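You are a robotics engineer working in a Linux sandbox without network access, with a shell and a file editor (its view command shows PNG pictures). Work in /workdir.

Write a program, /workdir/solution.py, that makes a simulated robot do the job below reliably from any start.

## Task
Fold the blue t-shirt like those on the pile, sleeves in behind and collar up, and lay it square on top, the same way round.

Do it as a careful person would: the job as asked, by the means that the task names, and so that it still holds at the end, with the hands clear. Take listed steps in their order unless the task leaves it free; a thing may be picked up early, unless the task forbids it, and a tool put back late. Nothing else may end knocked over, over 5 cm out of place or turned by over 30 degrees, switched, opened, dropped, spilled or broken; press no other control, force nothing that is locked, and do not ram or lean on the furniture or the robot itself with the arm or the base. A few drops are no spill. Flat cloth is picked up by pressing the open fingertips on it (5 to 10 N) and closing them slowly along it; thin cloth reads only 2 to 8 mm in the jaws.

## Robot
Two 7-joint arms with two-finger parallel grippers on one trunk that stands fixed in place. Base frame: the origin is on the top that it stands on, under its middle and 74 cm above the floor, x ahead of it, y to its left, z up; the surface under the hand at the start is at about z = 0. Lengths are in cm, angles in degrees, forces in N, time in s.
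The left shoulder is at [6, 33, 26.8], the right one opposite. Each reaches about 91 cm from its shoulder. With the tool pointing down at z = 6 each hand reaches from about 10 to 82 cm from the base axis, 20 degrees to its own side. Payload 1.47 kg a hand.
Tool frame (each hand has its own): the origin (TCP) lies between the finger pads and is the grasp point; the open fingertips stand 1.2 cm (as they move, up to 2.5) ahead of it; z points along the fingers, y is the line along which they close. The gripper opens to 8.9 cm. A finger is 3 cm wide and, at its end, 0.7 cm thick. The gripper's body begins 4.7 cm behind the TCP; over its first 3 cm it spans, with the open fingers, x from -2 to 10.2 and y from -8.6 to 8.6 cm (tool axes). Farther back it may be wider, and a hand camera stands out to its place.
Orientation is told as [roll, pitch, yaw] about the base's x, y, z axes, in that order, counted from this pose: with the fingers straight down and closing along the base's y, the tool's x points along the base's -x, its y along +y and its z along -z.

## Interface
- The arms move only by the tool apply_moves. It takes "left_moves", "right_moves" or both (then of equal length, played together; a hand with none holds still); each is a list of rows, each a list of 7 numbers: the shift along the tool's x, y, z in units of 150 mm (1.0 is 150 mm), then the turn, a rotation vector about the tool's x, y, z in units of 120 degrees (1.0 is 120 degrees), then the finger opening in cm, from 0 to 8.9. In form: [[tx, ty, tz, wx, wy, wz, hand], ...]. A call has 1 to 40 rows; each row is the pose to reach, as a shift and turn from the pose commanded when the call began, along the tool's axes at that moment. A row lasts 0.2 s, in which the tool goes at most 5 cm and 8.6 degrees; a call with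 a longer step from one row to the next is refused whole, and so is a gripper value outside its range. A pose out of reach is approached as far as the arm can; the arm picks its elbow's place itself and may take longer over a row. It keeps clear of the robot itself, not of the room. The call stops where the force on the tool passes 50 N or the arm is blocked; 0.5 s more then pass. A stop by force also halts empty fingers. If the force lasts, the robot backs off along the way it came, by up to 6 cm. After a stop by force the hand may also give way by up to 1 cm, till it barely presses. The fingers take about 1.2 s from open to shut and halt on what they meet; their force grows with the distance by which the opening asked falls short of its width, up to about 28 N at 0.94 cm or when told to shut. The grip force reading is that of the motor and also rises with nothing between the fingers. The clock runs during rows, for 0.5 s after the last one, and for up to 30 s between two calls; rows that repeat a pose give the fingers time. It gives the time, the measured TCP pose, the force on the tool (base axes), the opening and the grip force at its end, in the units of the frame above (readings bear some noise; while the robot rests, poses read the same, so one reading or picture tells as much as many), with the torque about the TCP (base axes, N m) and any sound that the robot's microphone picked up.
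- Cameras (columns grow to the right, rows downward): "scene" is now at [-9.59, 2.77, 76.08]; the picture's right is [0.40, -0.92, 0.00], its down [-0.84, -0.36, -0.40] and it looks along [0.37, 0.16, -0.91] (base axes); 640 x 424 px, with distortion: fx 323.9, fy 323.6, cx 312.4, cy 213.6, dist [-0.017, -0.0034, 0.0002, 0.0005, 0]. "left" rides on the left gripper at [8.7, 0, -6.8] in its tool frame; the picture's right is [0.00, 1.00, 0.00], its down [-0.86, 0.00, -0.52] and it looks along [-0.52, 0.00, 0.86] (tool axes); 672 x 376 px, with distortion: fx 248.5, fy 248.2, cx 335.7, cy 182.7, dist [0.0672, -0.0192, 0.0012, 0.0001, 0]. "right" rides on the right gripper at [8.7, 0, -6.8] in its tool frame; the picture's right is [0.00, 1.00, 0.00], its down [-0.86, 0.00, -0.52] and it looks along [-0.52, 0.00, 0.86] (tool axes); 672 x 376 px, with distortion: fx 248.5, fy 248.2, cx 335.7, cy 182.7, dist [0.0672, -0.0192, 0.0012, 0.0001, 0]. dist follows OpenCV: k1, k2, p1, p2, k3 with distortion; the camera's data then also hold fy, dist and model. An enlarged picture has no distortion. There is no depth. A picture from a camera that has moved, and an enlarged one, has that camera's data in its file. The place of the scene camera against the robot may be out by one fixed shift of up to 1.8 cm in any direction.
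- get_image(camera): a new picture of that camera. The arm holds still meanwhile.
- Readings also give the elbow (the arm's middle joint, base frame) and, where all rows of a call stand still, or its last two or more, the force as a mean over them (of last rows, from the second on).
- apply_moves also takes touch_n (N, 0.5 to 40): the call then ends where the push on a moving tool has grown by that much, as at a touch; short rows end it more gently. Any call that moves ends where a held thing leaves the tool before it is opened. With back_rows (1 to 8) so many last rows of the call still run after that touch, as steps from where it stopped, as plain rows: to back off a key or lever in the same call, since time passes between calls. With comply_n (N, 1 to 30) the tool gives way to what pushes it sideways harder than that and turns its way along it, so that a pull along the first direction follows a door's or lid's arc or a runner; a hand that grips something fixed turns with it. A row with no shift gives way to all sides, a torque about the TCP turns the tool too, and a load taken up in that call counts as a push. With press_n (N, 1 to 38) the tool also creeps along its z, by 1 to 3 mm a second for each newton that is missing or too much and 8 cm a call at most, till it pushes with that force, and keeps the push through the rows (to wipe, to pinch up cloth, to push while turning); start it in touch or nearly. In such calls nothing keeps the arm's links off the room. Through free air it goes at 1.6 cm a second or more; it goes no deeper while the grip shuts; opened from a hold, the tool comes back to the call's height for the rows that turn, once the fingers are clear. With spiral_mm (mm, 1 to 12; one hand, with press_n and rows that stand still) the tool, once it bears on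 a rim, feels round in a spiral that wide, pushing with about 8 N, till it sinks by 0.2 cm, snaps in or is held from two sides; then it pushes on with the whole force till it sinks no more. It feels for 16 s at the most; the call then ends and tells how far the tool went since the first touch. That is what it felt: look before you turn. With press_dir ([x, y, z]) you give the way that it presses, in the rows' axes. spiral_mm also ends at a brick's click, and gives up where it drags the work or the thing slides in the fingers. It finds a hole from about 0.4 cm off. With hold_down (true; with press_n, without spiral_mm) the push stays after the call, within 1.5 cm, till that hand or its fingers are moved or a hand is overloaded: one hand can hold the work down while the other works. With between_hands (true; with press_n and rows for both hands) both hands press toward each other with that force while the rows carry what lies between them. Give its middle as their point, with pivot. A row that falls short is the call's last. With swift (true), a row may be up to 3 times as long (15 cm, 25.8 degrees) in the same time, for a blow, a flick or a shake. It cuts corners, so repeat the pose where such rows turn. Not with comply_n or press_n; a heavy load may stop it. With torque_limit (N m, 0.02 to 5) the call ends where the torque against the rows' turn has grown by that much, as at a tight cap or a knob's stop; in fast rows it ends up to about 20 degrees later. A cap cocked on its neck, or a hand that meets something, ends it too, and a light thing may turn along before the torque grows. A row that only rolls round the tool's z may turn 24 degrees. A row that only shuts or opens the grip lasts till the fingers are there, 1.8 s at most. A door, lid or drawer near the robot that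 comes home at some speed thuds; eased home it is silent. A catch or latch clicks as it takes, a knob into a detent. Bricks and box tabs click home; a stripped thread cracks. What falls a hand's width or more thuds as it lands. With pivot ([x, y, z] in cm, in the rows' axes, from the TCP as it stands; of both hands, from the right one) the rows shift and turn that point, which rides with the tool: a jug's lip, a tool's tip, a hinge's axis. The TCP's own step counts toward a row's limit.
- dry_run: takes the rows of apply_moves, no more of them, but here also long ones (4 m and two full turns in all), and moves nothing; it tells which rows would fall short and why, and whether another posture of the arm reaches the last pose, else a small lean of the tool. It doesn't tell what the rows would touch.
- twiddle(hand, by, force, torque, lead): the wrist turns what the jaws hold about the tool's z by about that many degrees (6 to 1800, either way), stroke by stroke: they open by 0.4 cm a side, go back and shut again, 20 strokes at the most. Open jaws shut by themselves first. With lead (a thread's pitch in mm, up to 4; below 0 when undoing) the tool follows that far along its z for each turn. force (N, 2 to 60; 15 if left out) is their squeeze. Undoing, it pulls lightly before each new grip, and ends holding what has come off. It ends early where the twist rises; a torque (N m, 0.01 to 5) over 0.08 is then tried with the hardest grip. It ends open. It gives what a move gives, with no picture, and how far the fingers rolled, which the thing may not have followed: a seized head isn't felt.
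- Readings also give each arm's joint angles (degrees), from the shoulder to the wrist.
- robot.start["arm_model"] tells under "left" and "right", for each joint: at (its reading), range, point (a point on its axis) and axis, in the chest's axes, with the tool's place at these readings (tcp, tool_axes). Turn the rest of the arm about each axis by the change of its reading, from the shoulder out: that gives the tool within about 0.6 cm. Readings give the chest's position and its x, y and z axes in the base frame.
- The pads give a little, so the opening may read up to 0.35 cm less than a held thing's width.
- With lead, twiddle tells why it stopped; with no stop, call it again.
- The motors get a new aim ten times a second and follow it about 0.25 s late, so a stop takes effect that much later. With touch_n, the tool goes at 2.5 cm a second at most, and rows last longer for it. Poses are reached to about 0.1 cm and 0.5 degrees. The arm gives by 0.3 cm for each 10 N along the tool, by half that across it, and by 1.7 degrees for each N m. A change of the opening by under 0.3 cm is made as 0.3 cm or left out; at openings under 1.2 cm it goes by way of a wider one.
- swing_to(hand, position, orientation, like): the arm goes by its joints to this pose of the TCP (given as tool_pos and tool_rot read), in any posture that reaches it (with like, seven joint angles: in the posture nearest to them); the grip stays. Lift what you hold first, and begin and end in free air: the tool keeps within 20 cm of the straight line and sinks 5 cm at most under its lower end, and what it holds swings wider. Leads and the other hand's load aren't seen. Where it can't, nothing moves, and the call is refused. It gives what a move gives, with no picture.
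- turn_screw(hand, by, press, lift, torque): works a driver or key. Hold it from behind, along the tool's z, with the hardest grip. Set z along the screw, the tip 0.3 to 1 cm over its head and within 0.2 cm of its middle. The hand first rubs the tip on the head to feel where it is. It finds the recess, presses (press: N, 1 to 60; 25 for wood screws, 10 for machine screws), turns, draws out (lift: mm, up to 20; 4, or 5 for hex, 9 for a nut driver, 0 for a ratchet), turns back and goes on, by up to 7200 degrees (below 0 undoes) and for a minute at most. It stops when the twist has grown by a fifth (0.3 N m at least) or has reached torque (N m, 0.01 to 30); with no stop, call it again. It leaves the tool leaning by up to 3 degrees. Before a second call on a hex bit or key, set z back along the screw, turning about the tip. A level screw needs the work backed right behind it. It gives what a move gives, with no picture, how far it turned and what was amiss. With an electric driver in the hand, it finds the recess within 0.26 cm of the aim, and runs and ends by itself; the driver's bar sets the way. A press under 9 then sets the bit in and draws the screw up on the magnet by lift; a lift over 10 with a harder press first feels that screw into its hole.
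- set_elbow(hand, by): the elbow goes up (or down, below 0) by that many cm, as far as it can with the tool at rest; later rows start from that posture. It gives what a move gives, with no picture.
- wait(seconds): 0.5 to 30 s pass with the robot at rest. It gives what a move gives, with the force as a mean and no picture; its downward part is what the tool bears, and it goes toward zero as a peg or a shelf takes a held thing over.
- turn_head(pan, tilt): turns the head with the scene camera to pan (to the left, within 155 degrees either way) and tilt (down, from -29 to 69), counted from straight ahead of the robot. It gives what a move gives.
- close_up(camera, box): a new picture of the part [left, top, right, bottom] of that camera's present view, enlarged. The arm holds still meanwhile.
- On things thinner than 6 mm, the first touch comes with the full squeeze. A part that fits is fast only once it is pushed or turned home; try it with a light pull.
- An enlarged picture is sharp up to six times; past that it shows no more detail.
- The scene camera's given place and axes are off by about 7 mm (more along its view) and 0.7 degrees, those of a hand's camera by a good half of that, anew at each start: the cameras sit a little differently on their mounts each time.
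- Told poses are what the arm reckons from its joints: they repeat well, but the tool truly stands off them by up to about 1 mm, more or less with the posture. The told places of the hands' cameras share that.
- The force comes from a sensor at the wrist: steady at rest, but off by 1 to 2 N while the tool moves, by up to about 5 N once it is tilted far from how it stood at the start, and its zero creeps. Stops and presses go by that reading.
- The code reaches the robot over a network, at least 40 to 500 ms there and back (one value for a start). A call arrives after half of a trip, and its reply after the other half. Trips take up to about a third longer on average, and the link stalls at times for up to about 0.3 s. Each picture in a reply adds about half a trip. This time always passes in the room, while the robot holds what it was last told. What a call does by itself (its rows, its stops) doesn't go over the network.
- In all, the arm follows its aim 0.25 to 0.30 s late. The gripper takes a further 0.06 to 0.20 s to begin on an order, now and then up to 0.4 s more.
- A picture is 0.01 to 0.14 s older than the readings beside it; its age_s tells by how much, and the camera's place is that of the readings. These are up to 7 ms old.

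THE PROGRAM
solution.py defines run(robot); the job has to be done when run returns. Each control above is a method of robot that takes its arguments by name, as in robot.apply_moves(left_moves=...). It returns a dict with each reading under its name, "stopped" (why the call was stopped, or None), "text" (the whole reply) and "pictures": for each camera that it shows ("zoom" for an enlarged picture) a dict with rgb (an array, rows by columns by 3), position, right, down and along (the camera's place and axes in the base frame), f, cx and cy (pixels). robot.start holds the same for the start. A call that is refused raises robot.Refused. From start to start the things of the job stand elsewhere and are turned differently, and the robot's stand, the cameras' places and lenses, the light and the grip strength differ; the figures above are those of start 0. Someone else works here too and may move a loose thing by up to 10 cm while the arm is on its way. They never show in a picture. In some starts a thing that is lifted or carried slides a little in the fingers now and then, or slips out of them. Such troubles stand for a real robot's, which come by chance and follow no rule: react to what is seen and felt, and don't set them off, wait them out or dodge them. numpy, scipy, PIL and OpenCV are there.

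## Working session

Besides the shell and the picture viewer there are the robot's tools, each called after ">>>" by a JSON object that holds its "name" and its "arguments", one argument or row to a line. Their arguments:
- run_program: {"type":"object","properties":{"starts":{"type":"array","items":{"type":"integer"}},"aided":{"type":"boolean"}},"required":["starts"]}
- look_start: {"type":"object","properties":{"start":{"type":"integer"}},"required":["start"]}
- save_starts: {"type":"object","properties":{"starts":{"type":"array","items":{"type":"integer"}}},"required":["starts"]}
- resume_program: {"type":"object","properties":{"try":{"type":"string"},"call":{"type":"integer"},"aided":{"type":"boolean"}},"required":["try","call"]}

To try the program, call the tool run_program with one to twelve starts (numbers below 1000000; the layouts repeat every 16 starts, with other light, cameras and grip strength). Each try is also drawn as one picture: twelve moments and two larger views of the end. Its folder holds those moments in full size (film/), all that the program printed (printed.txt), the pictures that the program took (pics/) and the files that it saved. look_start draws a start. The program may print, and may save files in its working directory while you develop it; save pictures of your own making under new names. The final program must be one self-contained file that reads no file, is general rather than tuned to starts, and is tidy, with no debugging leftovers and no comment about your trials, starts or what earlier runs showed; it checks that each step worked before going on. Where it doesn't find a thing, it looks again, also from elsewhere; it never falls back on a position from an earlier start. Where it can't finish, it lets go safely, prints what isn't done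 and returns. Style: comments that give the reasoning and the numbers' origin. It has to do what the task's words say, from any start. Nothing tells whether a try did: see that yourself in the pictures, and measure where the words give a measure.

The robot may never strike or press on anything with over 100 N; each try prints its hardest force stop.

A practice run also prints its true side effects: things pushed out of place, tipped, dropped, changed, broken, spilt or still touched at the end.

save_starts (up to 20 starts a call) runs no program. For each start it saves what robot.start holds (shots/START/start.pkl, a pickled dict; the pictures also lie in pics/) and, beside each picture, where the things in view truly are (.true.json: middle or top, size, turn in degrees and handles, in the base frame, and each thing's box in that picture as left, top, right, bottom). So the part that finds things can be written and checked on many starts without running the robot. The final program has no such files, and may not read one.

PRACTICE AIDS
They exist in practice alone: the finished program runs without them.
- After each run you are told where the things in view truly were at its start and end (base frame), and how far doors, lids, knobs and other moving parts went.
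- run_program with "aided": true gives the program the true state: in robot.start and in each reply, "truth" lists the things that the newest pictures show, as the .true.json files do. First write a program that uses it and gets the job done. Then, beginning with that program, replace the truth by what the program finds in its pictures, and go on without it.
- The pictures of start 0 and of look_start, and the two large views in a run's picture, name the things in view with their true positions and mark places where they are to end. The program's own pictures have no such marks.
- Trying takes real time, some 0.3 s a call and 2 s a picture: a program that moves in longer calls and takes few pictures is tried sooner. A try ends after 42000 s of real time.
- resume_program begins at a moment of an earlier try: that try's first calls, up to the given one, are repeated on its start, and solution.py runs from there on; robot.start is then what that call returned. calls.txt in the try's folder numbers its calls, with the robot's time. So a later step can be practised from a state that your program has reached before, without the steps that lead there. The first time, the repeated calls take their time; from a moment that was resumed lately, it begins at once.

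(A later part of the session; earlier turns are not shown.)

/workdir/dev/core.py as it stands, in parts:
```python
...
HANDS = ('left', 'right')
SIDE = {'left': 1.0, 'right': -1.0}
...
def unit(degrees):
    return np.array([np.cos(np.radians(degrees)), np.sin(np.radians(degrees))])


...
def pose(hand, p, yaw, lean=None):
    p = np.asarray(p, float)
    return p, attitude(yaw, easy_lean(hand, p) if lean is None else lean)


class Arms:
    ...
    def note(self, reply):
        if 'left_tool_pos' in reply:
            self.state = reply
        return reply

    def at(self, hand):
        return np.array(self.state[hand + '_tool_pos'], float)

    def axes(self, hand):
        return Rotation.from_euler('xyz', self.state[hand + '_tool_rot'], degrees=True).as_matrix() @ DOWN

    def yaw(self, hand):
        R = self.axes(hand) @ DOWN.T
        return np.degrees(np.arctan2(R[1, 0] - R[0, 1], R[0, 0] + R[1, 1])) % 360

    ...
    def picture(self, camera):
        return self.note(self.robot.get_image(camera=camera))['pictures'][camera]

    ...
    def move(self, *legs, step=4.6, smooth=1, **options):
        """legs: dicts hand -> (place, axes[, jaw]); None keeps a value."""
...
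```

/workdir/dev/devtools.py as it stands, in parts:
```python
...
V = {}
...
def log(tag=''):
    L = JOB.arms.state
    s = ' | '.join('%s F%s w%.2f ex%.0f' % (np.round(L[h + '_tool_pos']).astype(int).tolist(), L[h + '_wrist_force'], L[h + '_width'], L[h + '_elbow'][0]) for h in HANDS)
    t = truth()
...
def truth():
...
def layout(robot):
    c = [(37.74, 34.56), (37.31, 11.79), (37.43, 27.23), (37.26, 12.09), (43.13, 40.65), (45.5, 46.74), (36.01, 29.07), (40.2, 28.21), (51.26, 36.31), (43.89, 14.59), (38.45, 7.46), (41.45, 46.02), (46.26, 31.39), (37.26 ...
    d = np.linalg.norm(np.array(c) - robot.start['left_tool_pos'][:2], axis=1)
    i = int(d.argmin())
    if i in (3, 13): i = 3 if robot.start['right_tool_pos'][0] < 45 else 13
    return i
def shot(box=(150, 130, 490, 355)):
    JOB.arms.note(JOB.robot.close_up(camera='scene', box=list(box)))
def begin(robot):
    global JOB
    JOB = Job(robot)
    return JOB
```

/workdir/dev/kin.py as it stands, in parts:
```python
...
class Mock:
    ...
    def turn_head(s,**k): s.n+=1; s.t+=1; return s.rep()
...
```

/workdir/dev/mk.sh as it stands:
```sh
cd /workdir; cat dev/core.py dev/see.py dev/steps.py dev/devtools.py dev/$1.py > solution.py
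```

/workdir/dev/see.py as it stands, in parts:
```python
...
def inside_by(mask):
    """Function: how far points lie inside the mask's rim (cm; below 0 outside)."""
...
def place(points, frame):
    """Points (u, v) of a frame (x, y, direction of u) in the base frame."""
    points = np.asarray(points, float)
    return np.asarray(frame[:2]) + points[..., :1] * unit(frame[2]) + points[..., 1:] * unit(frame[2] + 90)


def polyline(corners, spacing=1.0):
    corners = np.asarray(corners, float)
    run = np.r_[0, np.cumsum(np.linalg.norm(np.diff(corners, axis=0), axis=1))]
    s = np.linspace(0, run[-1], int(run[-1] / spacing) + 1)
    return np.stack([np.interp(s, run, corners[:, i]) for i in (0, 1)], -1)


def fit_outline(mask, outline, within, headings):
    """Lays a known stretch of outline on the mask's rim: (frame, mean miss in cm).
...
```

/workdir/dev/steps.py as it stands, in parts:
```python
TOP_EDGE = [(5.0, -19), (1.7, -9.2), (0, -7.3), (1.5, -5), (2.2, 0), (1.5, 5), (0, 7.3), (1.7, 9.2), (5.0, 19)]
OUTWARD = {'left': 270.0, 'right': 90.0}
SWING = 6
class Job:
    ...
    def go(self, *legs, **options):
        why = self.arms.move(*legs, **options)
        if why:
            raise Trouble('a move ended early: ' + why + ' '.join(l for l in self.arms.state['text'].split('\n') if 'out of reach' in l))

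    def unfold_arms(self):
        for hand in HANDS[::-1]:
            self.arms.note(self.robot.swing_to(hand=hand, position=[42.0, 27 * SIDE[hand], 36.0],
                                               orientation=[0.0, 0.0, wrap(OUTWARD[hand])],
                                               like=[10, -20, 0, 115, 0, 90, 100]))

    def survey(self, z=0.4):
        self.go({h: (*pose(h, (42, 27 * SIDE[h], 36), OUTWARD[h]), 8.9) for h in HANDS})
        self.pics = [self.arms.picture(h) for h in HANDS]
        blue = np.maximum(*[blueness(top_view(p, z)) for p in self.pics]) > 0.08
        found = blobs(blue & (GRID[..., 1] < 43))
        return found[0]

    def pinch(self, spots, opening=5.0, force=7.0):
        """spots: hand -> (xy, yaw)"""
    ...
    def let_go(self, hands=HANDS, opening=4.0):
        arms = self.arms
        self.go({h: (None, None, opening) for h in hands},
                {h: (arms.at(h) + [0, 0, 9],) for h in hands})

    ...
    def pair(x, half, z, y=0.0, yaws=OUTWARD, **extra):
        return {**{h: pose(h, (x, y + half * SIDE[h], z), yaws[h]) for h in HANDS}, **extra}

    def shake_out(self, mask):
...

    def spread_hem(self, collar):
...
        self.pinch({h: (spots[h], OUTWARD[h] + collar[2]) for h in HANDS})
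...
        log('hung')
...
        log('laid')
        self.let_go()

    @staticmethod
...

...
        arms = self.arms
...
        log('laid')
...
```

View /tmp/m.png

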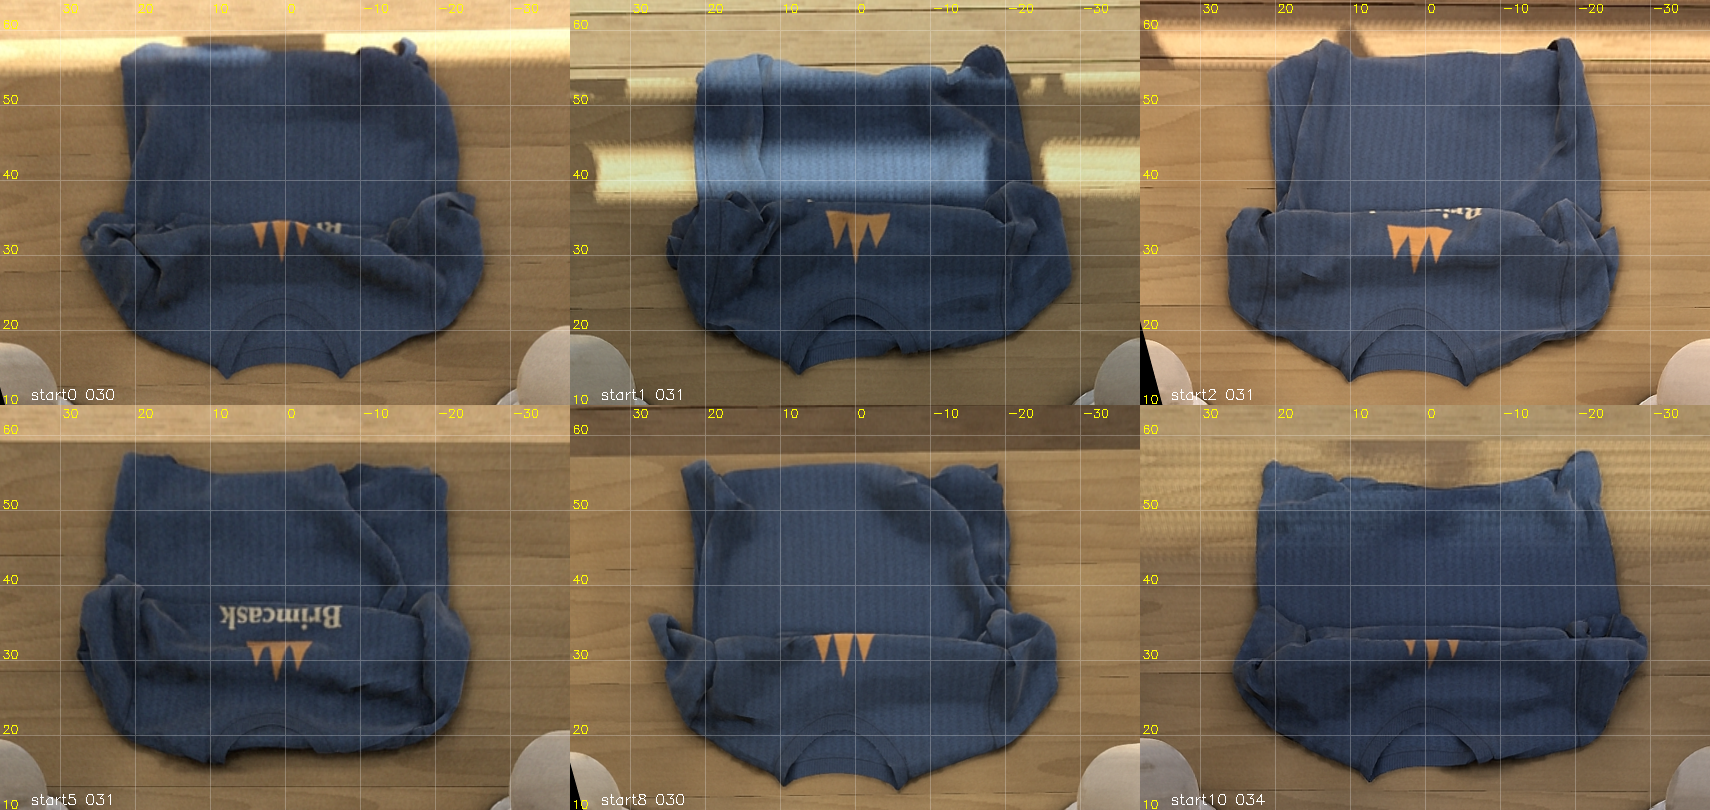

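```bash
cd /workdir
python3 - <<'E'
s=open('/workdir/dev/steps.py').read()
a=s.index('    def spread_hem')
s=s[:a]+'''    def spread_hem(self, collar):
        half = V.get('half2', 21.0)
        spots = {h: place((7.7, half * SIDE[h]), collar) for h in HANDS}
        self.pinch({h: (spots[h], OUTWARD[h] + collar[2]) for h in HANDS})
        P = lambda x, z, **k: self.pair(x, half + 0.3, z, y=-5, **k)
        self.go(P(38, 20), P(42, 50), P(47, 62), P(47, 66), smooth=SWING)
        log('hung')
        self.go(P(46, 60), P(32, 51), P(30, 45), P(33, 18), P(22, 3.5), smooth=4)
        log('laid')
        self.let_go()

    @staticmethod
    def span(centre, heading, length, yaws, lean=None, **extra):
        """Both hands `length` apart, the left one toward `heading` from the centre."""
        offset = np.r_[unit(heading), 0] * length / 2
        return {**{h: pose(h, centre + offset * SIDE[h], yaws[h], lean) for h in HANDS}, **extra}

    def fold_sides(self, collar, mask):
        arms = self.arms
        shoulder = place((5.6, 14.3), collar)
        line = np.stack([np.arange(shoulder[0] + 10, 65, 0.25)] * 2, -1)
        line[:, 1] = shoulder[1]
        hem = line[inside_by(mask)(line) > 2.5][-1]
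        if getattr(self.robot, 'mock', 0): hem = np.array([46, shoulder[1]])
        log('grips %s %s' % (shoulder.round(1), hem.round(1)))
        yaws = V.get('yaws', {'left': 180, 'right': 180})
        self.pinch({'left': (shoulder, yaws['left']), 'right': (hem, yaws['right'])}, V.get('open3', 5.0), V.get('force3', 8.0))
        mid = (shoulder + hem) / 2
        S = lambda x, y, z, turn, length, **k: self.span(np.array([x, y, z], float), 180 - turn, length, {h: yaws[h] - turn for h in HANDS}, **k)
        self.go(S(mid[0] + 4, mid[1], 16, 0, 36), S(41, 5, 32, 35, 48), S(42, 0, 46, 70, 53), S(43, 0, 54, 90, 54), smooth=SWING)
        log('hung'); self.arms.picture('scene')
        arms.move(S(43, 0, 54, 90, 64), step=1.0, touch_n=V.get('taut', 2.5))
        length = np.linalg.norm(arms.at('left') - arms.at('right'))
        log('taut %.1f' % length); self.arms.picture('scene')
        length -= 0.8
        self.go(S(42, 0, 48, 90, length), S(23.5, 0, 31, 90, length), smooth=3)
        log('turn'); self.arms.picture('scene')
        self.go(S(42, 0, 15, 90, length), S(51.5, 0, 3.2, 90, length, lean=(-35, 0)), smooth=3)
        log('laid')
        self.go({h: (None, None, 3.0) for h in HANDS}, {h: (arms.at(h) - 8 * arms.axes(h)[:, 2],) for h in HANDS})
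'''
open('/workdir/dev/steps.py','w').write(s)
s=open('/workdir/dev/devtools.py').read()
s=s.replace("""if t and V.get('T') else []))""","""if t else []), file=open('log.txt', 'a'))""")
open('/workdir/dev/devtools.py','w').write(s)
E
cat > dev/x2.py <<'E'
def run(robot):
    job = begin(robot); mock = getattr(robot, 'mock', 0)
    V.update({0: {}, 1: {'open3': 7.0, 'force3': 10}, 2: {'yaws': {'left': 270, 'right': 270}}, 5: {'yaws': {'left': 180, 'right': 270}, 'half2': 23},
              8: {'open3': 3.5, 'half2': 23}, 3: {'open3': 6.0, 'half2': 19}}.get(layout(robot), {}))
    job.arms.note(robot.turn_head(pan=0, tilt=52))
    job.unfold_arms()
    job.shake_out(job.survey(1.2))
    mask = job.survey()
    collar, miss = fit_outline(mask, polyline(TOP_EDGE), (8, 0), range(-30, 31, 5))
    log('collar %s %.2f' % (collar.round(1), miss))
    if mock: collar = np.array([28, 0, 0])
    job.spread_hem(collar)
    mask = job.survey(); shot((150, 150, 490, 375))
    collar, miss = fit_outline(mask, polyline(TOP_EDGE), (8, 0), range(-30, 31, 5))
    log('collar %s %.2f' % (collar.round(1), miss))
    if mock: collar = np.array([15, -5, 0])
    job.fold_sides(collar, mask)
    mask = job.survey(); log('end'); shot((150, 150, 490, 375))
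E
sh dev/mk.sh x2; python3 dev/kin.py 3 v | tail -32; python3 dev/kin.py 2; python3 dev/kin.py 5
```

```text
   mock call 15 right err=0 ang=0 ex=-1 ey=-22 j4=158 j4m=125 j6=79 j7=115 j5=3 gap=38 [ 36. -19.   4.]
   mock call 16 left err=0 ang=0 ex=9 ey=31 j4=158 j4m=158 j6=25 j7=115 j5=1 gap=38 [36. 19.  4.]
   mock call 16 right err=0 ang=0 ex=9 ey=-22 j4=158 j4m=158 j6=25 j7=115 j5=1 gap=38 [ 36. -19.   4.]
   mock call 17 left err=0 ang=0 ex=9 ey=31 j4=158 j4m=158 j6=25 j7=115 j5=1 gap=38 [36. 19.  4.]
   mock call 17 right err=0 ang=0 ex=9 ey=-22 j4=158 j4m=158 j6=25 j7=115 j5=1 gap=38 [ 36. -19.   4.]
   mock call 18 left err=0 ang=0 ex=-3 ey=36 j4=157 j4m=80 j6=99 j7=117 j5=3 gap=38 [47. 14. 66.]
   mock call 18 right err=0 ang=0 ex=-3 ey=-22 j4=158 j4m=81 j6=101 j7=114 j5=2 gap=38 [ 47. -24.  66.]
   mock call 19 left err=0 ang=0 ex=-4 ey=37 j4=165 j4m=81 j6=107 j7=135 j5=6 gap=34 [22. 14.  4.]
   mock call 19 right err=0 ang=0 ex=-4 ey=-23 j4=165 j4m=78 j6=114 j7=117 j5=2 gap=34 [ 22. -24.   4.]
   mock call 20 left err=0 ang=0 ex=-3 ey=38 j4=165 j4m=160 j6=59 j7=135 j5=7 gap=34 [22. 14. 12.]
   mock call 20 right err=0 ang=0 ex=-3 ey=-22 j4=165 j4m=160 j6=73 j7=117 j5=3 gap=34 [ 22. -24.  12.]
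   mock call 21 left err=0 ang=0 ex=-5 ey=39 j4=157 j4m=117 j6=85 j7=129 j5=4 gap=36 [42. 27. 36.]
   mock call 21 right err=0 ang=0 ex=-4 ey=-23 j4=156 j4m=117 j6=85 j7=114 j5=3 gap=36 [ 42. -27.  36.]
   mock call 25 left err=0 ang=0 ex=-4 ey=42 j4=167 j4m=123 j6=82 j7=99 j5=4 gap=22 [21.  9.  4.]
   mock call 25 right err=0 ang=0 ex=1 ey=3 j4=122 j4m=98 j6=81 j7=98 j5=7 gap=22 [46.  9.  4.]
   mock call 26 left err=0 ang=0 ex=5 ey=34 j4=167 j4m=167 j6=26 j7=55 j5=3 gap=23 [21.  9.  4.]
   mock call 26 right err=0 ang=0 ex=22 ey=3 j4=101 j4m=101 j6=45 j7=51 j5=7 gap=23 [46.  9.  4.]
   mock call 27 left err=0 ang=0 ex=5 ey=34 j4=167 j4m=167 j6=26 j7=55 j5=3 gap=23 [21.  9.  4.]
   mock call 27 right err=0 ang=0 ex=22 ey=3 j4=101 j4m=101 j6=45 j7=51 j5=7 gap=23 [46.  9.  4.]
   mock call 28 left err=0 ang=0 ex=1 ey=44 j4=166 j4m=68 j6=117 j7=75 j5=14 gap=23 [43. 27. 54.]
   mock call 28 right err=0 ang=0 ex=9 ey=4 j4=100 j4m=68 j6=117 j7=100 j5=7 gap=23 [ 43. -27.  54.]
   mock call 30 left err=0 ang=0 ex=9 ey=36 j4=69 j4m=69 j6=117 j7=81 j5=8 gap=56 [43. 32. 54.]
   mock call 30 right err=0 ang=0 ex=8 ey=-29 j4=69 j4m=69 j6=117 j7=99 j5=1 gap=56 [ 43. -32.  54.]
   mock call 32 left err=0 ang=0 ex=-2 ey=45 j4=132 j4m=73 j6=115 j7=79 j5=14 gap=62 [23. 32. 31.]
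   mock call 32 right err=0 ang=0 ex=-5 ey=-32 j4=132 j4m=74 j6=114 j7=98 j5=3 gap=62 [ 23. -32.  31.]
   mock call 34 left err=0 ang=0 ex=-2 ey=45 j4=144 j4m=91 j6=110 j7=103 j5=20 gap=55 [51. 32.  3.]
   mock call 34 right err=0 ang=0 ex=-4 ey=-31 j4=144 j4m=92 j6=109 j7=98 j5=5 gap=55 [ 52. -32.   3.]
   mock call 35 left err=0 ang=0 ex=29 ey=30 j4=91 j4m=74 j6=99 j7=103 j5=20 gap=55 [56. 32. 10.]
   mock call 35 right err=0 ang=0 ex=29 ey=-31 j4=92 j4m=74 j6=96 j7=88 j5=5 gap=55 [ 56. -32.  10.]
   mock call 36 left err=0 ang=24 ex=8 ey=54 j4=115 j4m=76 j6=173 j7=174 j5=76 gap=53 [42. 27. 36.] REACH J6 J7
   mock call 36 right err=0 ang=0 ex=0 ey=-28 j4=117 j4m=78 j6=94 j7=100 j5=4 gap=53 [ 42. -27.  36.]
sim time 74.4
sim time 74.40000000000002
   mock call 36 left err=0 ang=24 ex=8 ey=54 j4=115 j4m=76 j6=173 j7=174 j5=76 gap=54 [42. 27. 36.] REACH J6 J7
sim time 76.80000000000001
```

```bash
cd /workdir && ls dev runs
```

```text
dev:
core.py
devtools.py
e1.py
e2.py
e3.py
e4.py
e5.py
kin.py
lib0.py
mk.sh
mont.py
o.py
see.py
steps.py
vis.py
x1.py
x2.py

runs:
002_start1
003_start3
004_start3
005_start3
005_start7
005_start9
006_start3
006_start7
006_start9
007_start12
007_start13
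007_start2
007_start3
007_start7
007_start9
008_start0
008_start1
008_start10
008_start2
008_start5
008_start8
```

```bash
cd /workdir && cat dev/core.py dev/see.py
```

```text
import cv2
import numpy as np
from scipy import ndimage, optimize
from scipy.spatial.transform import Rotation

HANDS = ('left', 'right')
SIDE = {'left': 1.0, 'right': -1.0}
SHOULDER = {'left': np.array([6.0, 33.0]), 'right': np.array([6.0, -33.0])}
DOWN = np.diag([-1.0, 1.0, -1.0])      # tool axes at orientation [0, 0, 0]


class Trouble(Exception):
    """A step did not work out."""


def unit(degrees):
    return np.array([np.cos(np.radians(degrees)), np.sin(np.radians(degrees))])


def bearing(v):
    return float(np.degrees(np.arctan2(v[1], v[0])))


def wrap(degrees, period=360.0):
    return (degrees + period / 2) % period - period / 2


def attitude(yaw, lean=(0.0, 0.0)):
    """Tool axes: fingers down, turned by yaw, then their tips swung toward the
    level vector `lean` by its length in degrees."""
    swing = Rotation.from_rotvec(np.radians([lean[1], -lean[0], 0.0]))
    return (swing * Rotation.from_euler('z', yaw, degrees=True)).as_matrix() @ DOWN


def easy_lean(hand, p):
    """The lean that keeps the wrist where the arm is at ease."""
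    out = np.asarray(p[:2], float) - SHOULDER[hand]
    r = np.linalg.norm(out)
    near = np.interp(p[2], [3, 15, 40, 55], [29, 34, 34, 26])
    far = np.interp(p[2], [3, 25, 40, 52, 60, 72], [66, 63, 55, 44, 30, 5])
    angle = -min(32.0, 2.2 * max(0.0, near - r)) * (p[2] < 56) + min(65.0, 2.0 * max(0.0, r - far))
    return out / r * angle


def pose(hand, p, yaw, lean=None):
    p = np.asarray(p, float)
    return p, attitude(yaw, easy_lean(hand, p) if lean is None else lean)


class Arms:
    """Moves in base-frame poses on top of the robot's relative rows."""

    def __init__(self, robot):
        self.robot = robot
        self.state = robot.start
        self.jaw = {h: robot.start[h + '_width'] if robot.start[h + '_width'] > 2 else 0.0 for h in HANDS}

    def note(self, reply):
        if 'left_tool_pos' in reply:
            self.state = reply
        return reply

    def at(self, hand):
        return np.array(self.state[hand + '_tool_pos'], float)

    def axes(self, hand):
        return Rotation.from_euler('xyz', self.state[hand + '_tool_rot'], degrees=True).as_matrix() @ DOWN

    def yaw(self, hand):
        R = self.axes(hand) @ DOWN.T
        return np.degrees(np.arctan2(R[1, 0] - R[0, 1], R[0, 0] + R[1, 1])) % 360

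    def width(self, hand):
        return self.state[hand + '_width']

    def force(self, hand):
        return np.array(self.state[hand + '_wrist_force'], float)

    def picture(self, camera):
        return self.note(self.robot.get_image(camera=camera))['pictures'][camera]

    def play(self, tracks, **options):
        count = len(next(iter(tracks.values())))
        for first in range(0, count, 40):
            moves = {}
            for hand, track in tracks.items():
                p0, R0 = self.at(hand), self.axes(hand)
                moves[hand + '_moves'] = [
                    [*(R0.T @ (p - p0) / 15).tolist(),
                     *(Rotation.from_matrix(R0.T @ R).as_rotvec(degrees=True) / 120).tolist(),
                     float(np.clip(jaw, 0, 8.9))] for p, R, jaw in track[first:first + 40]]
                self.jaw[hand] = moves[hand + '_moves'][-1][6]
            reply = self.note(self.robot.apply_moves(**moves, **options))
            if reply['stopped'] or 'out of reach' in reply['text']:
                return reply['stopped'] or 'out of reach'
        return None

    def move(self, *legs, step=4.6, smooth=1, **options):
        """legs: dicts hand -> (place, axes[, jaw]); None keeps a value."""
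        hands = [h for h in HANDS if any(h in leg for leg in legs)]
        now = {h: (self.at(h), self.axes(h), self.jaw[h]) for h in hands}
        tracks = {h: [now[h]] * (smooth - 1) for h in hands}
        for leg in legs:
            goal = {h: tuple(a if b is None else b for a, b in zip(now[h], (*leg.get(h, ()), None, None, None)))
                    for h in hands}
            spin = {h: Rotation.from_matrix(goal[h][1] @ now[h][1].T).as_rotvec() for h in hands}
            rows = int(np.ceil(max([leg.get('rows', 1)] +
                                   [np.linalg.norm(goal[h][0] - now[h][0]) / leg.get('step', step) for h in hands] +
                                   [np.degrees(np.linalg.norm(spin[h])) / 8.0 for h in hands])))
            for h in hands:
                for f in np.arange(1, rows + 1) / rows:
                    tracks[h].append((now[h][0] + f * (goal[h][0] - now[h][0]),
                                      Rotation.from_rotvec(f * spin[h]).as_matrix() @ now[h][1],
                                      now[h][2] + f * (goal[h][2] - now[h][2])))
            now = goal
        if smooth > 1:
            for h in hands:
                t = tracks[h] + [now[h]] * (smooth - 1)
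                tracks[h] = [(np.mean([r[0] for r in w], axis=0),
                              Rotation.from_matrix([r[1] for r in w]).mean().as_matrix(), w[smooth // 2][2])
                             for w in (t[i:i + smooth] for i in range(len(t) - smooth + 1))]
        return self.play(tracks, **options)


# ---------------------------------------------------------------- seeing

PX = 4.0                                # map pixels per cm
MAP_X, MAP_Y = (-5.0, 72.0), (-62.0, 100.0)
GRID = np.stack(np.meshgrid(np.arange(*MAP_X, 1 / PX), np.arange(*MAP_Y, 1 / PX), indexing='ij'), -1)


def project(pic, points):
    d = points - np.asarray(pic['position'])
    depth = d @ np.asarray(pic['along'])
    x, y = (d @ np.asarray(pic[k]) / np.maximum(depth, 1e-3) for k in ('right', 'down'))
    r2 = x * x + y * y
    k1, k2, p1, p2, k3 = pic.get('dist', np.zeros(5))
    gain = 1 + r2 * (k1 + r2 * (k2 + r2 * k3))
    u = pic['f'] * (x * gain + 2 * p1 * x * y + p2 * (r2 + 2 * x * x)) + pic['cx']
    v = pic.get('fy', pic['f']) * (y * gain + p1 * (r2 + 2 * y * y) + 2 * p2 * x * y) + pic['cy']
    ahead = (depth > 1) & (r2 < 2.8)
    return np.where(ahead, u, -9).astype('f4'), np.where(ahead, v, -9).astype('f4')


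def top_view(pic, z):
    """The picture redrawn on the map, as if everything in it lay at height z."""
    u, v = project(pic, np.dstack([GRID, np.full(GRID.shape[:2], z)]))
    return cv2.remap(pic['rgb'], u, v, cv2.INTER_LINEAR)


def blueness(rgb):
    c = cv2.GaussianBlur(rgb.astype('f4'), (0, 0), 0.8)
    return (c[..., 2] - c[..., 0]) / (c[..., 2] + c[..., 0] + 20)


def disc(cm):
    n = 2 * int(round(cm * PX)) + 1
    return cv2.getStructuringElement(cv2.MORPH_ELLIPSE, (n, n))


def blobs(mask, least=150):
    """Filled patches of at least so many cm2, the largest first."""
    mask = cv2.morphologyEx(mask.astype('u1'), cv2.MORPH_OPEN, disc(0.25))
    labels, count = ndimage.label(mask)
    sizes = np.bincount(labels.ravel())
    return [ndimage.binary_fill_holes(labels == i) for i in np.argsort(-sizes) if i and sizes[i] > least * PX ** 2]


def inside_by(mask):
    """Function: how far points lie inside the mask's rim (cm; below 0 outside)."""
    field = (ndimage.distance_transform_edt(mask) - ndimage.distance_transform_edt(~mask))
    field = (field - 0.5 * np.sign(field)) / PX

    def sample(points):
        cells = (np.moveaxis(np.asarray(points, float), -1, 0).T - [MAP_X[0], MAP_Y[0]]).T * PX
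        return ndimage.map_coordinates(field, cells.reshape(2, -1), order=1, mode='nearest').reshape(cells.shape[1:])
    return sample


def place(points, frame):
    """Points (u, v) of a frame (x, y, direction of u) in the base frame."""
    points = np.asarray(points, float)
    return np.asarray(frame[:2]) + points[..., :1] * unit(frame[2]) + points[..., 1:] * unit(frame[2] + 90)


def polyline(corners, spacing=1.0):
    corners = np.asarray(corners, float)
    run = np.r_[0, np.cumsum(np.linalg.norm(np.diff(corners, axis=0), axis=1))]
    s = np.linspace(0, run[-1], int(run[-1] / spacing) + 1)
    return np.stack([np.interp(s, run, corners[:, i]) for i in (0, 1)], -1)


def fit_outline(mask, outline, within, headings):
    """Lays a known stretch of outline on the mask's rim: (frame, mean miss in cm).
    `within` is a point that has to lie on the cloth."""
    depth = inside_by(mask)
    rim = GRID[mask & ~ndimage.binary_erosion(mask)][::3]

    def miss(points, inner):
        return np.minimum(np.abs(depth(points)), 2.5).mean(-1) + 2.0 * (depth(inner) < 1)

    trials = []
    middle = outline[len(outline) // 2]
    for heading in headings:
        origins = rim - place(middle, (0, 0, heading))
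        cost = miss(origins[:, None] + place(outline, (0, 0, heading)), origins + place(within, (0, 0, heading)))
        trials.append((cost.min(), (*origins[cost.argmin()], heading)))
    start = np.array(min(trials)[1])
    best = optimize.minimize(lambda f: miss(place(outline, f), place(within, f)), start, method='Nelder-Mead',
                             options={'initial_simplex': start + np.vstack([np.zeros(3), np.diag([0.7, 0.7, 2.0])]),
                                      'xatol': 0.03, 'fatol': 0.002})
    return best.x, float(best.fun)
```

```bash
cd /workdir && cat dev/steps.py dev/devtools.py dev/x2.py dev/mk.sh
```

```text
TOP_EDGE = [(5.0, -19), (1.7, -9.2), (0, -7.3), (1.5, -5), (2.2, 0), (1.5, 5), (0, 7.3), (1.7, 9.2), (5.0, 19)]
OUTWARD = {'left': 270.0, 'right': 90.0}
SWING = 6


class Job:
    def __init__(self, robot):
        self.robot = robot
        self.arms = Arms(robot)

    def go(self, *legs, **options):
        why = self.arms.move(*legs, **options)
        if why:
            raise Trouble('a move ended early: ' + why + ' '.join(l for l in self.arms.state['text'].split('\n') if 'out of reach' in l))

    def unfold_arms(self):
        for hand in HANDS[::-1]:
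            self.arms.note(self.robot.swing_to(hand=hand, position=[42.0, 27 * SIDE[hand], 36.0],
                                               orientation=[0.0, 0.0, wrap(OUTWARD[hand])],
                                               like=[10, -20, 0, 115, 0, 90, 100]))

    def survey(self, z=0.4):
        self.go({h: (*pose(h, (42, 27 * SIDE[h], 36), OUTWARD[h]), 8.9) for h in HANDS})
        self.pics = [self.arms.picture(h) for h in HANDS]
        blue = np.maximum(*[blueness(top_view(p, z)) for p in self.pics]) > 0.08
        found = blobs(blue & (GRID[..., 1] < 43))
        return found[0]

    def pinch(self, spots, opening=5.0, force=7.0):
        """spots: hand -> (xy, yaw)"""
        arms = self.arms
        poses = {}
        for h, (xy, yaw) in spots.items():
            across = unit(yaw)
            poses[h] = pose(h, (*xy, 4.0), yaw, across * (easy_lean(h, (*xy, 3.0)) @ across))
        self.go({h: (p - 7 * R[:, 2], R, opening) for h, (p, R) in poses.items()}, poses)
        arms.move({**{h: () for h in spots}, 'rows': 5}, press_n=force)
        arms.move({h: (None, None, 0.0) for h in spots}, press_n=force)
        log('pinch')

    def let_go(self, hands=HANDS, opening=4.0):
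        arms = self.arms
        self.go({h: (None, None, opening) for h in hands},
                {h: (arms.at(h) + [0, 0, 9],) for h in hands})

    @staticmethod
    def pair(x, half, z, y=0.0, yaws=OUTWARD, **extra):
        return {**{h: pose(h, (x, y + half * SIDE[h], z), yaws[h]) for h in HANDS}, **extra}

    def shake_out(self, mask):
        points = GRID[cv2.erode(mask.astype('u1'), disc(2.6)) > 0]
        spots = {h: points[np.argmax(points @ unit(42 * SIDE[h]))] for h in HANDS}
        half = np.linalg.norm(spots['left'] - spots['right']) / 2
        self.pinch({h: (spots[h], OUTWARD[h]) for h in HANDS})
        self.go(self.pair(46, half, 25), self.pair(41, half, 52), self.pair(29, half, 54, rows=4), self.pair(29, half, 54, rows=3),
                self.pair(54, half, 27), self.pair(51, half, 5), smooth=SWING)
        log('laid')
        self.let_go()

    def spread_hem(self, collar):
        half = V.get('half2', 21.0)
        spots = {h: place((7.7, half * SIDE[h]), collar) for h in HANDS}
        self.pinch({h: (spots[h], OUTWARD[h] + collar[2]) for h in HANDS})
        P = lambda x, z, **k: self.pair(x, half + 0.3, z, y=-5, **k)
        self.go(P(38, 20), P(42, 50), P(47, 62), P(47, 66), smooth=SWING)
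        log('hung')
        self.go(P(46, 60), P(32, 51), P(30, 45), P(33, 18), P(22, 3.5), smooth=4)
        log('laid')
        self.let_go()

    @staticmethod
    def span(centre, heading, length, yaws, lean=None, **extra):
        """Both hands `length` apart, the left one toward `heading` from the centre."""
        offset = np.r_[unit(heading), 0] * length / 2
        return {**{h: pose(h, centre + offset * SIDE[h], yaws[h], lean) for h in HANDS}, **extra}

    def fold_sides(self, collar, mask):
        arms = self.arms
        shoulder = place((5.6, 14.3), collar)
        line = np.stack([np.arange(shoulder[0] + 10, 65, 0.25)] * 2, -1)
        line[:, 1] = shoulder[1]
        hem = line[inside_by(mask)(line) > 2.5][-1]
        if getattr(self.robot, 'mock', 0): hem = np.array([46, shoulder[1]])
        log('grips %s %s' % (shoulder.round(1), hem.round(1)))
        yaws = V.get('yaws', {'left': 180, 'right': 180})
        self.pinch({'left': (shoulder, yaws['left']), 'right': (hem, yaws['right'])}, V.get('open3', 5.0), V.get('force3', 8.0))
        mid = (shoulder + hem) / 2
        S = lambda x, y, z, turn, length, **k: self.span(np.array([x, y, z], float), 180 - turn, length, {h: yaws[h] - turn for h in HANDS}, **k)
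        self.go(S(mid[0] + 4, mid[1], 16, 0, 36), S(41, 5, 32, 35, 48), S(42, 0, 46, 70, 53), S(43, 0, 54, 90, 54), smooth=SWING)
        log('hung'); self.arms.picture('scene')
        arms.move(S(43, 0, 54, 90, 64), step=1.0, touch_n=V.get('taut', 2.5))
        length = np.linalg.norm(arms.at('left') - arms.at('right'))
        log('taut %.1f' % length); self.arms.picture('scene')
        length -= 0.8
        self.go(S(42, 0, 48, 90, length), S(23.5, 0, 31, 90, length), smooth=3)
        log('turn'); self.arms.picture('scene')
        self.go(S(42, 0, 15, 90, length), S(51.5, 0, 3.2, 90, length, lean=(-35, 0)), smooth=3)
        log('laid')
        self.go({h: (None, None, 3.0) for h in HANDS}, {h: (arms.at(h) - 8 * arms.axes(h)[:, 2],) for h in HANDS})


import time, pickle
V = {}
JOB = None
T0 = time.time()
def log(tag=''):
    L = JOB.arms.state
    s = ' | '.join('%s F%s w%.2f ex%.0f' % (np.round(L[h + '_tool_pos']).astype(int).tolist(), L[h + '_wrist_force'], L[h + '_width'], L[h + '_elbow'][0]) for h in HANDS)
    t = truth()
    print(tag, 't=%.0f/%.0f' % (L['time'], time.time() - T0), s, *([t[k] for k in ('own_corners', 'neck', 'top_z') if k in t] if t else []), file=open('log.txt', 'a'))
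def truth():
    for t in JOB.arms.state.get('truth') or []:
        if t['name'] == 'blue t-shirt': return t
def layout(robot):
    c = [(37.74, 34.56), (37.31, 11.79), (37.43, 27.23), (37.26, 12.09), (43.13, 40.65), (45.5, 46.74), (36.01, 29.07), (40.2, 28.21), (51.26, 36.31), (43.89, 14.59), (38.45, 7.46), (41.45, 46.02), (46.26, 31.39), (37.26, 12.04), (41.03, 34.14), (49.52, 42.06)]
    d = np.linalg.norm(np.array(c) - robot.start['left_tool_pos'][:2], axis=1)
    i = int(d.argmin())
    if i in (3, 13): i = 3 if robot.start['right_tool_pos'][0] < 45 else 13
    return i
def shot(box=(150, 130, 490, 355)):
    JOB.arms.note(JOB.robot.close_up(camera='scene', box=list(box)))
def begin(robot):
    global JOB
    JOB = Job(robot)
    return JOB
def run(robot):
    job = begin(robot); mock = getattr(robot, 'mock', 0)
    V.update({0: {}, 1: {'open3': 7.0, 'force3': 10}, 2: {'yaws': {'left': 270, 'right': 270}}, 5: {'yaws': {'left': 180, 'right': 270}, 'half2': 23},
              8: {'open3': 3.5, 'half2': 23}, 3: {'open3': 6.0, 'half2': 19}}.get(layout(robot), {}))
    job.arms.note(robot.turn_head(pan=0, tilt=52))
    job.unfold_arms()
    job.shake_out(job.survey(1.2))
    mask = job.survey()
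    collar, miss = fit_outline(mask, polyline(TOP_EDGE), (8, 0), range(-30, 31, 5))
    log('collar %s %.2f' % (collar.round(1), miss))
    if mock: collar = np.array([28, 0, 0])
    job.spread_hem(collar)
    mask = job.survey(); shot((150, 150, 490, 375))
    collar, miss = fit_outline(mask, polyline(TOP_EDGE), (8, 0), range(-30, 31, 5))
    log('collar %s %.2f' % (collar.round(1), miss))
    if mock: collar = np.array([15, -5, 0])
    job.fold_sides(collar, mask)
    mask = job.survey(); log('end'); shot((150, 150, 490, 375))
cd /workdir; cat dev/core.py dev/see.py dev/steps.py dev/devtools.py dev/$1.py > solution.py
```

```bash
cd /workdir && python3 - <<'E'
s=open('dev/steps.py').read()
s=s.replace("""        self.go({h: (*pose(h, (42, 27 * SIDE[h], 36), OUTWARD[h]), 8.9) for h in HANDS})
        self.pics""","""        arms = self.arms
        goal = {h: np.array([42, 27 * SIDE[h], 36]) for h in HANDS}
        self.go({h: pose(h, (arms.at(h) + goal[h]) / 2, (arms.yaw(h) + OUTWARD[h]) / 2) for h in HANDS},
                {h: (*pose(h, goal[h], OUTWARD[h]), 8.9) for h in HANDS})
        self.pics""")
open('dev/steps.py','w').write(s)
E
sh dev/mk.sh x2; for s in 0 2 5; do python3 dev/kin.py $s | tail -12; done
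```

```text
sim time 75.20000000000002
sim time 75.00000000000001
sim time 77.40000000000002
```

>>> {"name": "run_program", "arguments": {
  "starts": [0,1,2,3,5,8],
  "aided": true
}}

```text
start 0: the program ran to its end; ended at 85 s after 39 calls; force stops 0; side effects: none; picture: runs/009_start0/film.png
truly, at the start (base frame, cm): blue t-shirt middle [29.4, 14.8, 0.8], its own corners (two of the hem, then the upper outer ends) [[41.3, -8.5, 1.6], [46.5, 27.2, 1.6], [20.6, 43.6, 0.3], [17.8, 2.8, 0.9]], the middle of its top edge [10.5, 13.8, 0.6], 55% lying open
truly, at the end (base frame, cm): blue t-shirt middle [39.3, 1.0, 0.8], its own corners (two of the hem, then the upper outer ends) [[34.1, -32.7, 0.2], [52.1, -33.1, 1.4], [38.1, 16.2, 1.7], [41.3, 17.3, 0.1]], the middle of its top edge [37.3, 31.7, 0.2], 53% lying open

start 1: the program ran to its end; ended at 90 s after 39 calls; force stops 0; side effects: none; picture: runs/009_start1/film.png
truly, at the start (base frame, cm): blue t-shirt middle [27.6, -5.7, 0.8], its own corners (two of the hem, then the upper outer ends) [[46.4, -23.9, 1.6], [39.9, 11.5, 1.6], [10.1, 18.8, 0.3], [20.5, -20.8, 0.9]], the middle of its top edge [10.0, -12.7, 0.6], 55% lying open
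truly, at the end (base frame, cm): blue t-shirt middle [38.4, 4.1, 0.8], its own corners (two of the hem, then the upper outer ends) [[30.1, -31.1, 0.2], [45.0, -31.5, 0.1], [35.5, 22.0, 0.7], [39.1, 21.2, 0.1]], the middle of its top edge [39.6, 34.6, 0.2], 55% lying open

start 2: the program ran to its end; ended at 86 s after 39 calls; force stops 0; side effects: none; picture: runs/009_start2/film.png
truly, at the start (base frame, cm): blue t-shirt middle [31.8, 4.5, 0.8], its own corners (two of the hem, then the upper outer ends) [[49.5, -14.8, 1.6], [45.1, 21.0, 1.6], [15.7, 30.0, 0.3], [23.8, -10.1, 0.9]], the middle of its top edge [13.8, -1.4, 0.6], 55% lying open; folded blue t-shirt middle [23.0, 59.2, 2.9], turned 85.0 degrees
truly, at the end (base frame, cm): blue t-shirt middle [38.3, 0.8, 0.8], its own corners (two of the hem, then the upper outer ends) [[21.5, -29.1, 1.1], [51.7, -27.8, 0.1], [39.8, 17.2, 0.1], [36.6, 17.1, 0.1]], the middle of its top edge [38.6, 30.8, 0.2], 57% lying open

start 3: the program ran to its end; ended at 112 s after 39 calls; force stops 0; side effects: none; picture: runs/009_start3/film.png
truly, at the start (base frame, cm): blue t-shirt middle [30.1, -3.5, 0.8], its own corners (two of the hem, then the upper outer ends) [[51.4, -18.8, 1.6], [39.8, 15.4, 1.6], [9.2, 18.2, 0.3], [25.3, -19.4, 0.9]], the middle of its top edge [13.7, -13.0, 0.6], 55% lying open
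truly, at the end (base frame, cm): blue t-shirt middle [38.6, 1.9, 0.8], its own corners (two of the hem, then the upper outer ends) [[34.9, -32.7, 0.2], [49.3, -34.2, 0.2], [36.0, 18.5, 1.0], [39.4, 19.7, 0.1]], the middle of its top edge [38.2, 32.4, 0.2], 53% lying open; folded blue t-shirt middle [37.1, 55.6, 2.9], turned 85.0 degrees

start 5: the program ran to its end; ended at 84 s after 39 calls; force stops 0; side effects: none; picture: runs/009_start5/film.png
truly, at the start (base frame, cm): blue t-shirt middle [33.3, 12.5, 0.8], its own corners (two of the hem, then the upper outer ends) [[50.9, -6.9, 1.6], [46.6, 28.9, 1.6], [17.4, 38.1, 0.3], [25.2, -2.1, 0.9]], the middle of its top edge [15.3, 6.6, 0.6], 55% lying open; folded blue t-shirt middle [31.6, 62.3, 2.9], turned 85.0 degrees; folded blue t-shirt middle [29.9, 62.6, 0.9], turned 82.0 degrees
truly, at the end (base frame, cm): blue t-shirt middle [38.4, 1.7, 0.9], its own corners (two of the hem, then the upper outer ends) [[24.5, -30.0, 0.2], [48.5, -30.1, 0.2], [37.2, 18.0, 1.7], [38.2, 17.3, 0.1]], the middle of its top edge [39.1, 31.9, 0.2], 52% lying open

start 8: the program ran to its end; ended at 87 s after 39 calls; force stops 0; side effects: none; picture: runs/009_start8/film.png
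truly, at the start (base frame, cm): blue t-shirt middle [31.7, -3.1, 0.8], its own corners (two of the hem, then the upper outer ends) [[46.4, -24.8, 1.6], [47.3, 11.2, 1.6], [19.6, 24.4, 0.3], [21.7, -16.4, 0.9]], the middle of its top edge [13.1, -6.4, 0.6], 55% lying open; folded blue t-shirt middle [22.3, 58.4, 2.9], turned 108.0 degrees
truly, at the end (base frame, cm): blue t-shirt middle [36.9, 2.3, 0.9], its own corners (two of the hem, then the upper outer ends) [[34.2, -32.2, 0.2], [44.7, -32.7, 0.3], [31.5, 18.7, 1.7], [39.0, 18.4, 0.2]], the middle of its top edge [37.2, 33.2, 0.2], 53% lying open
```

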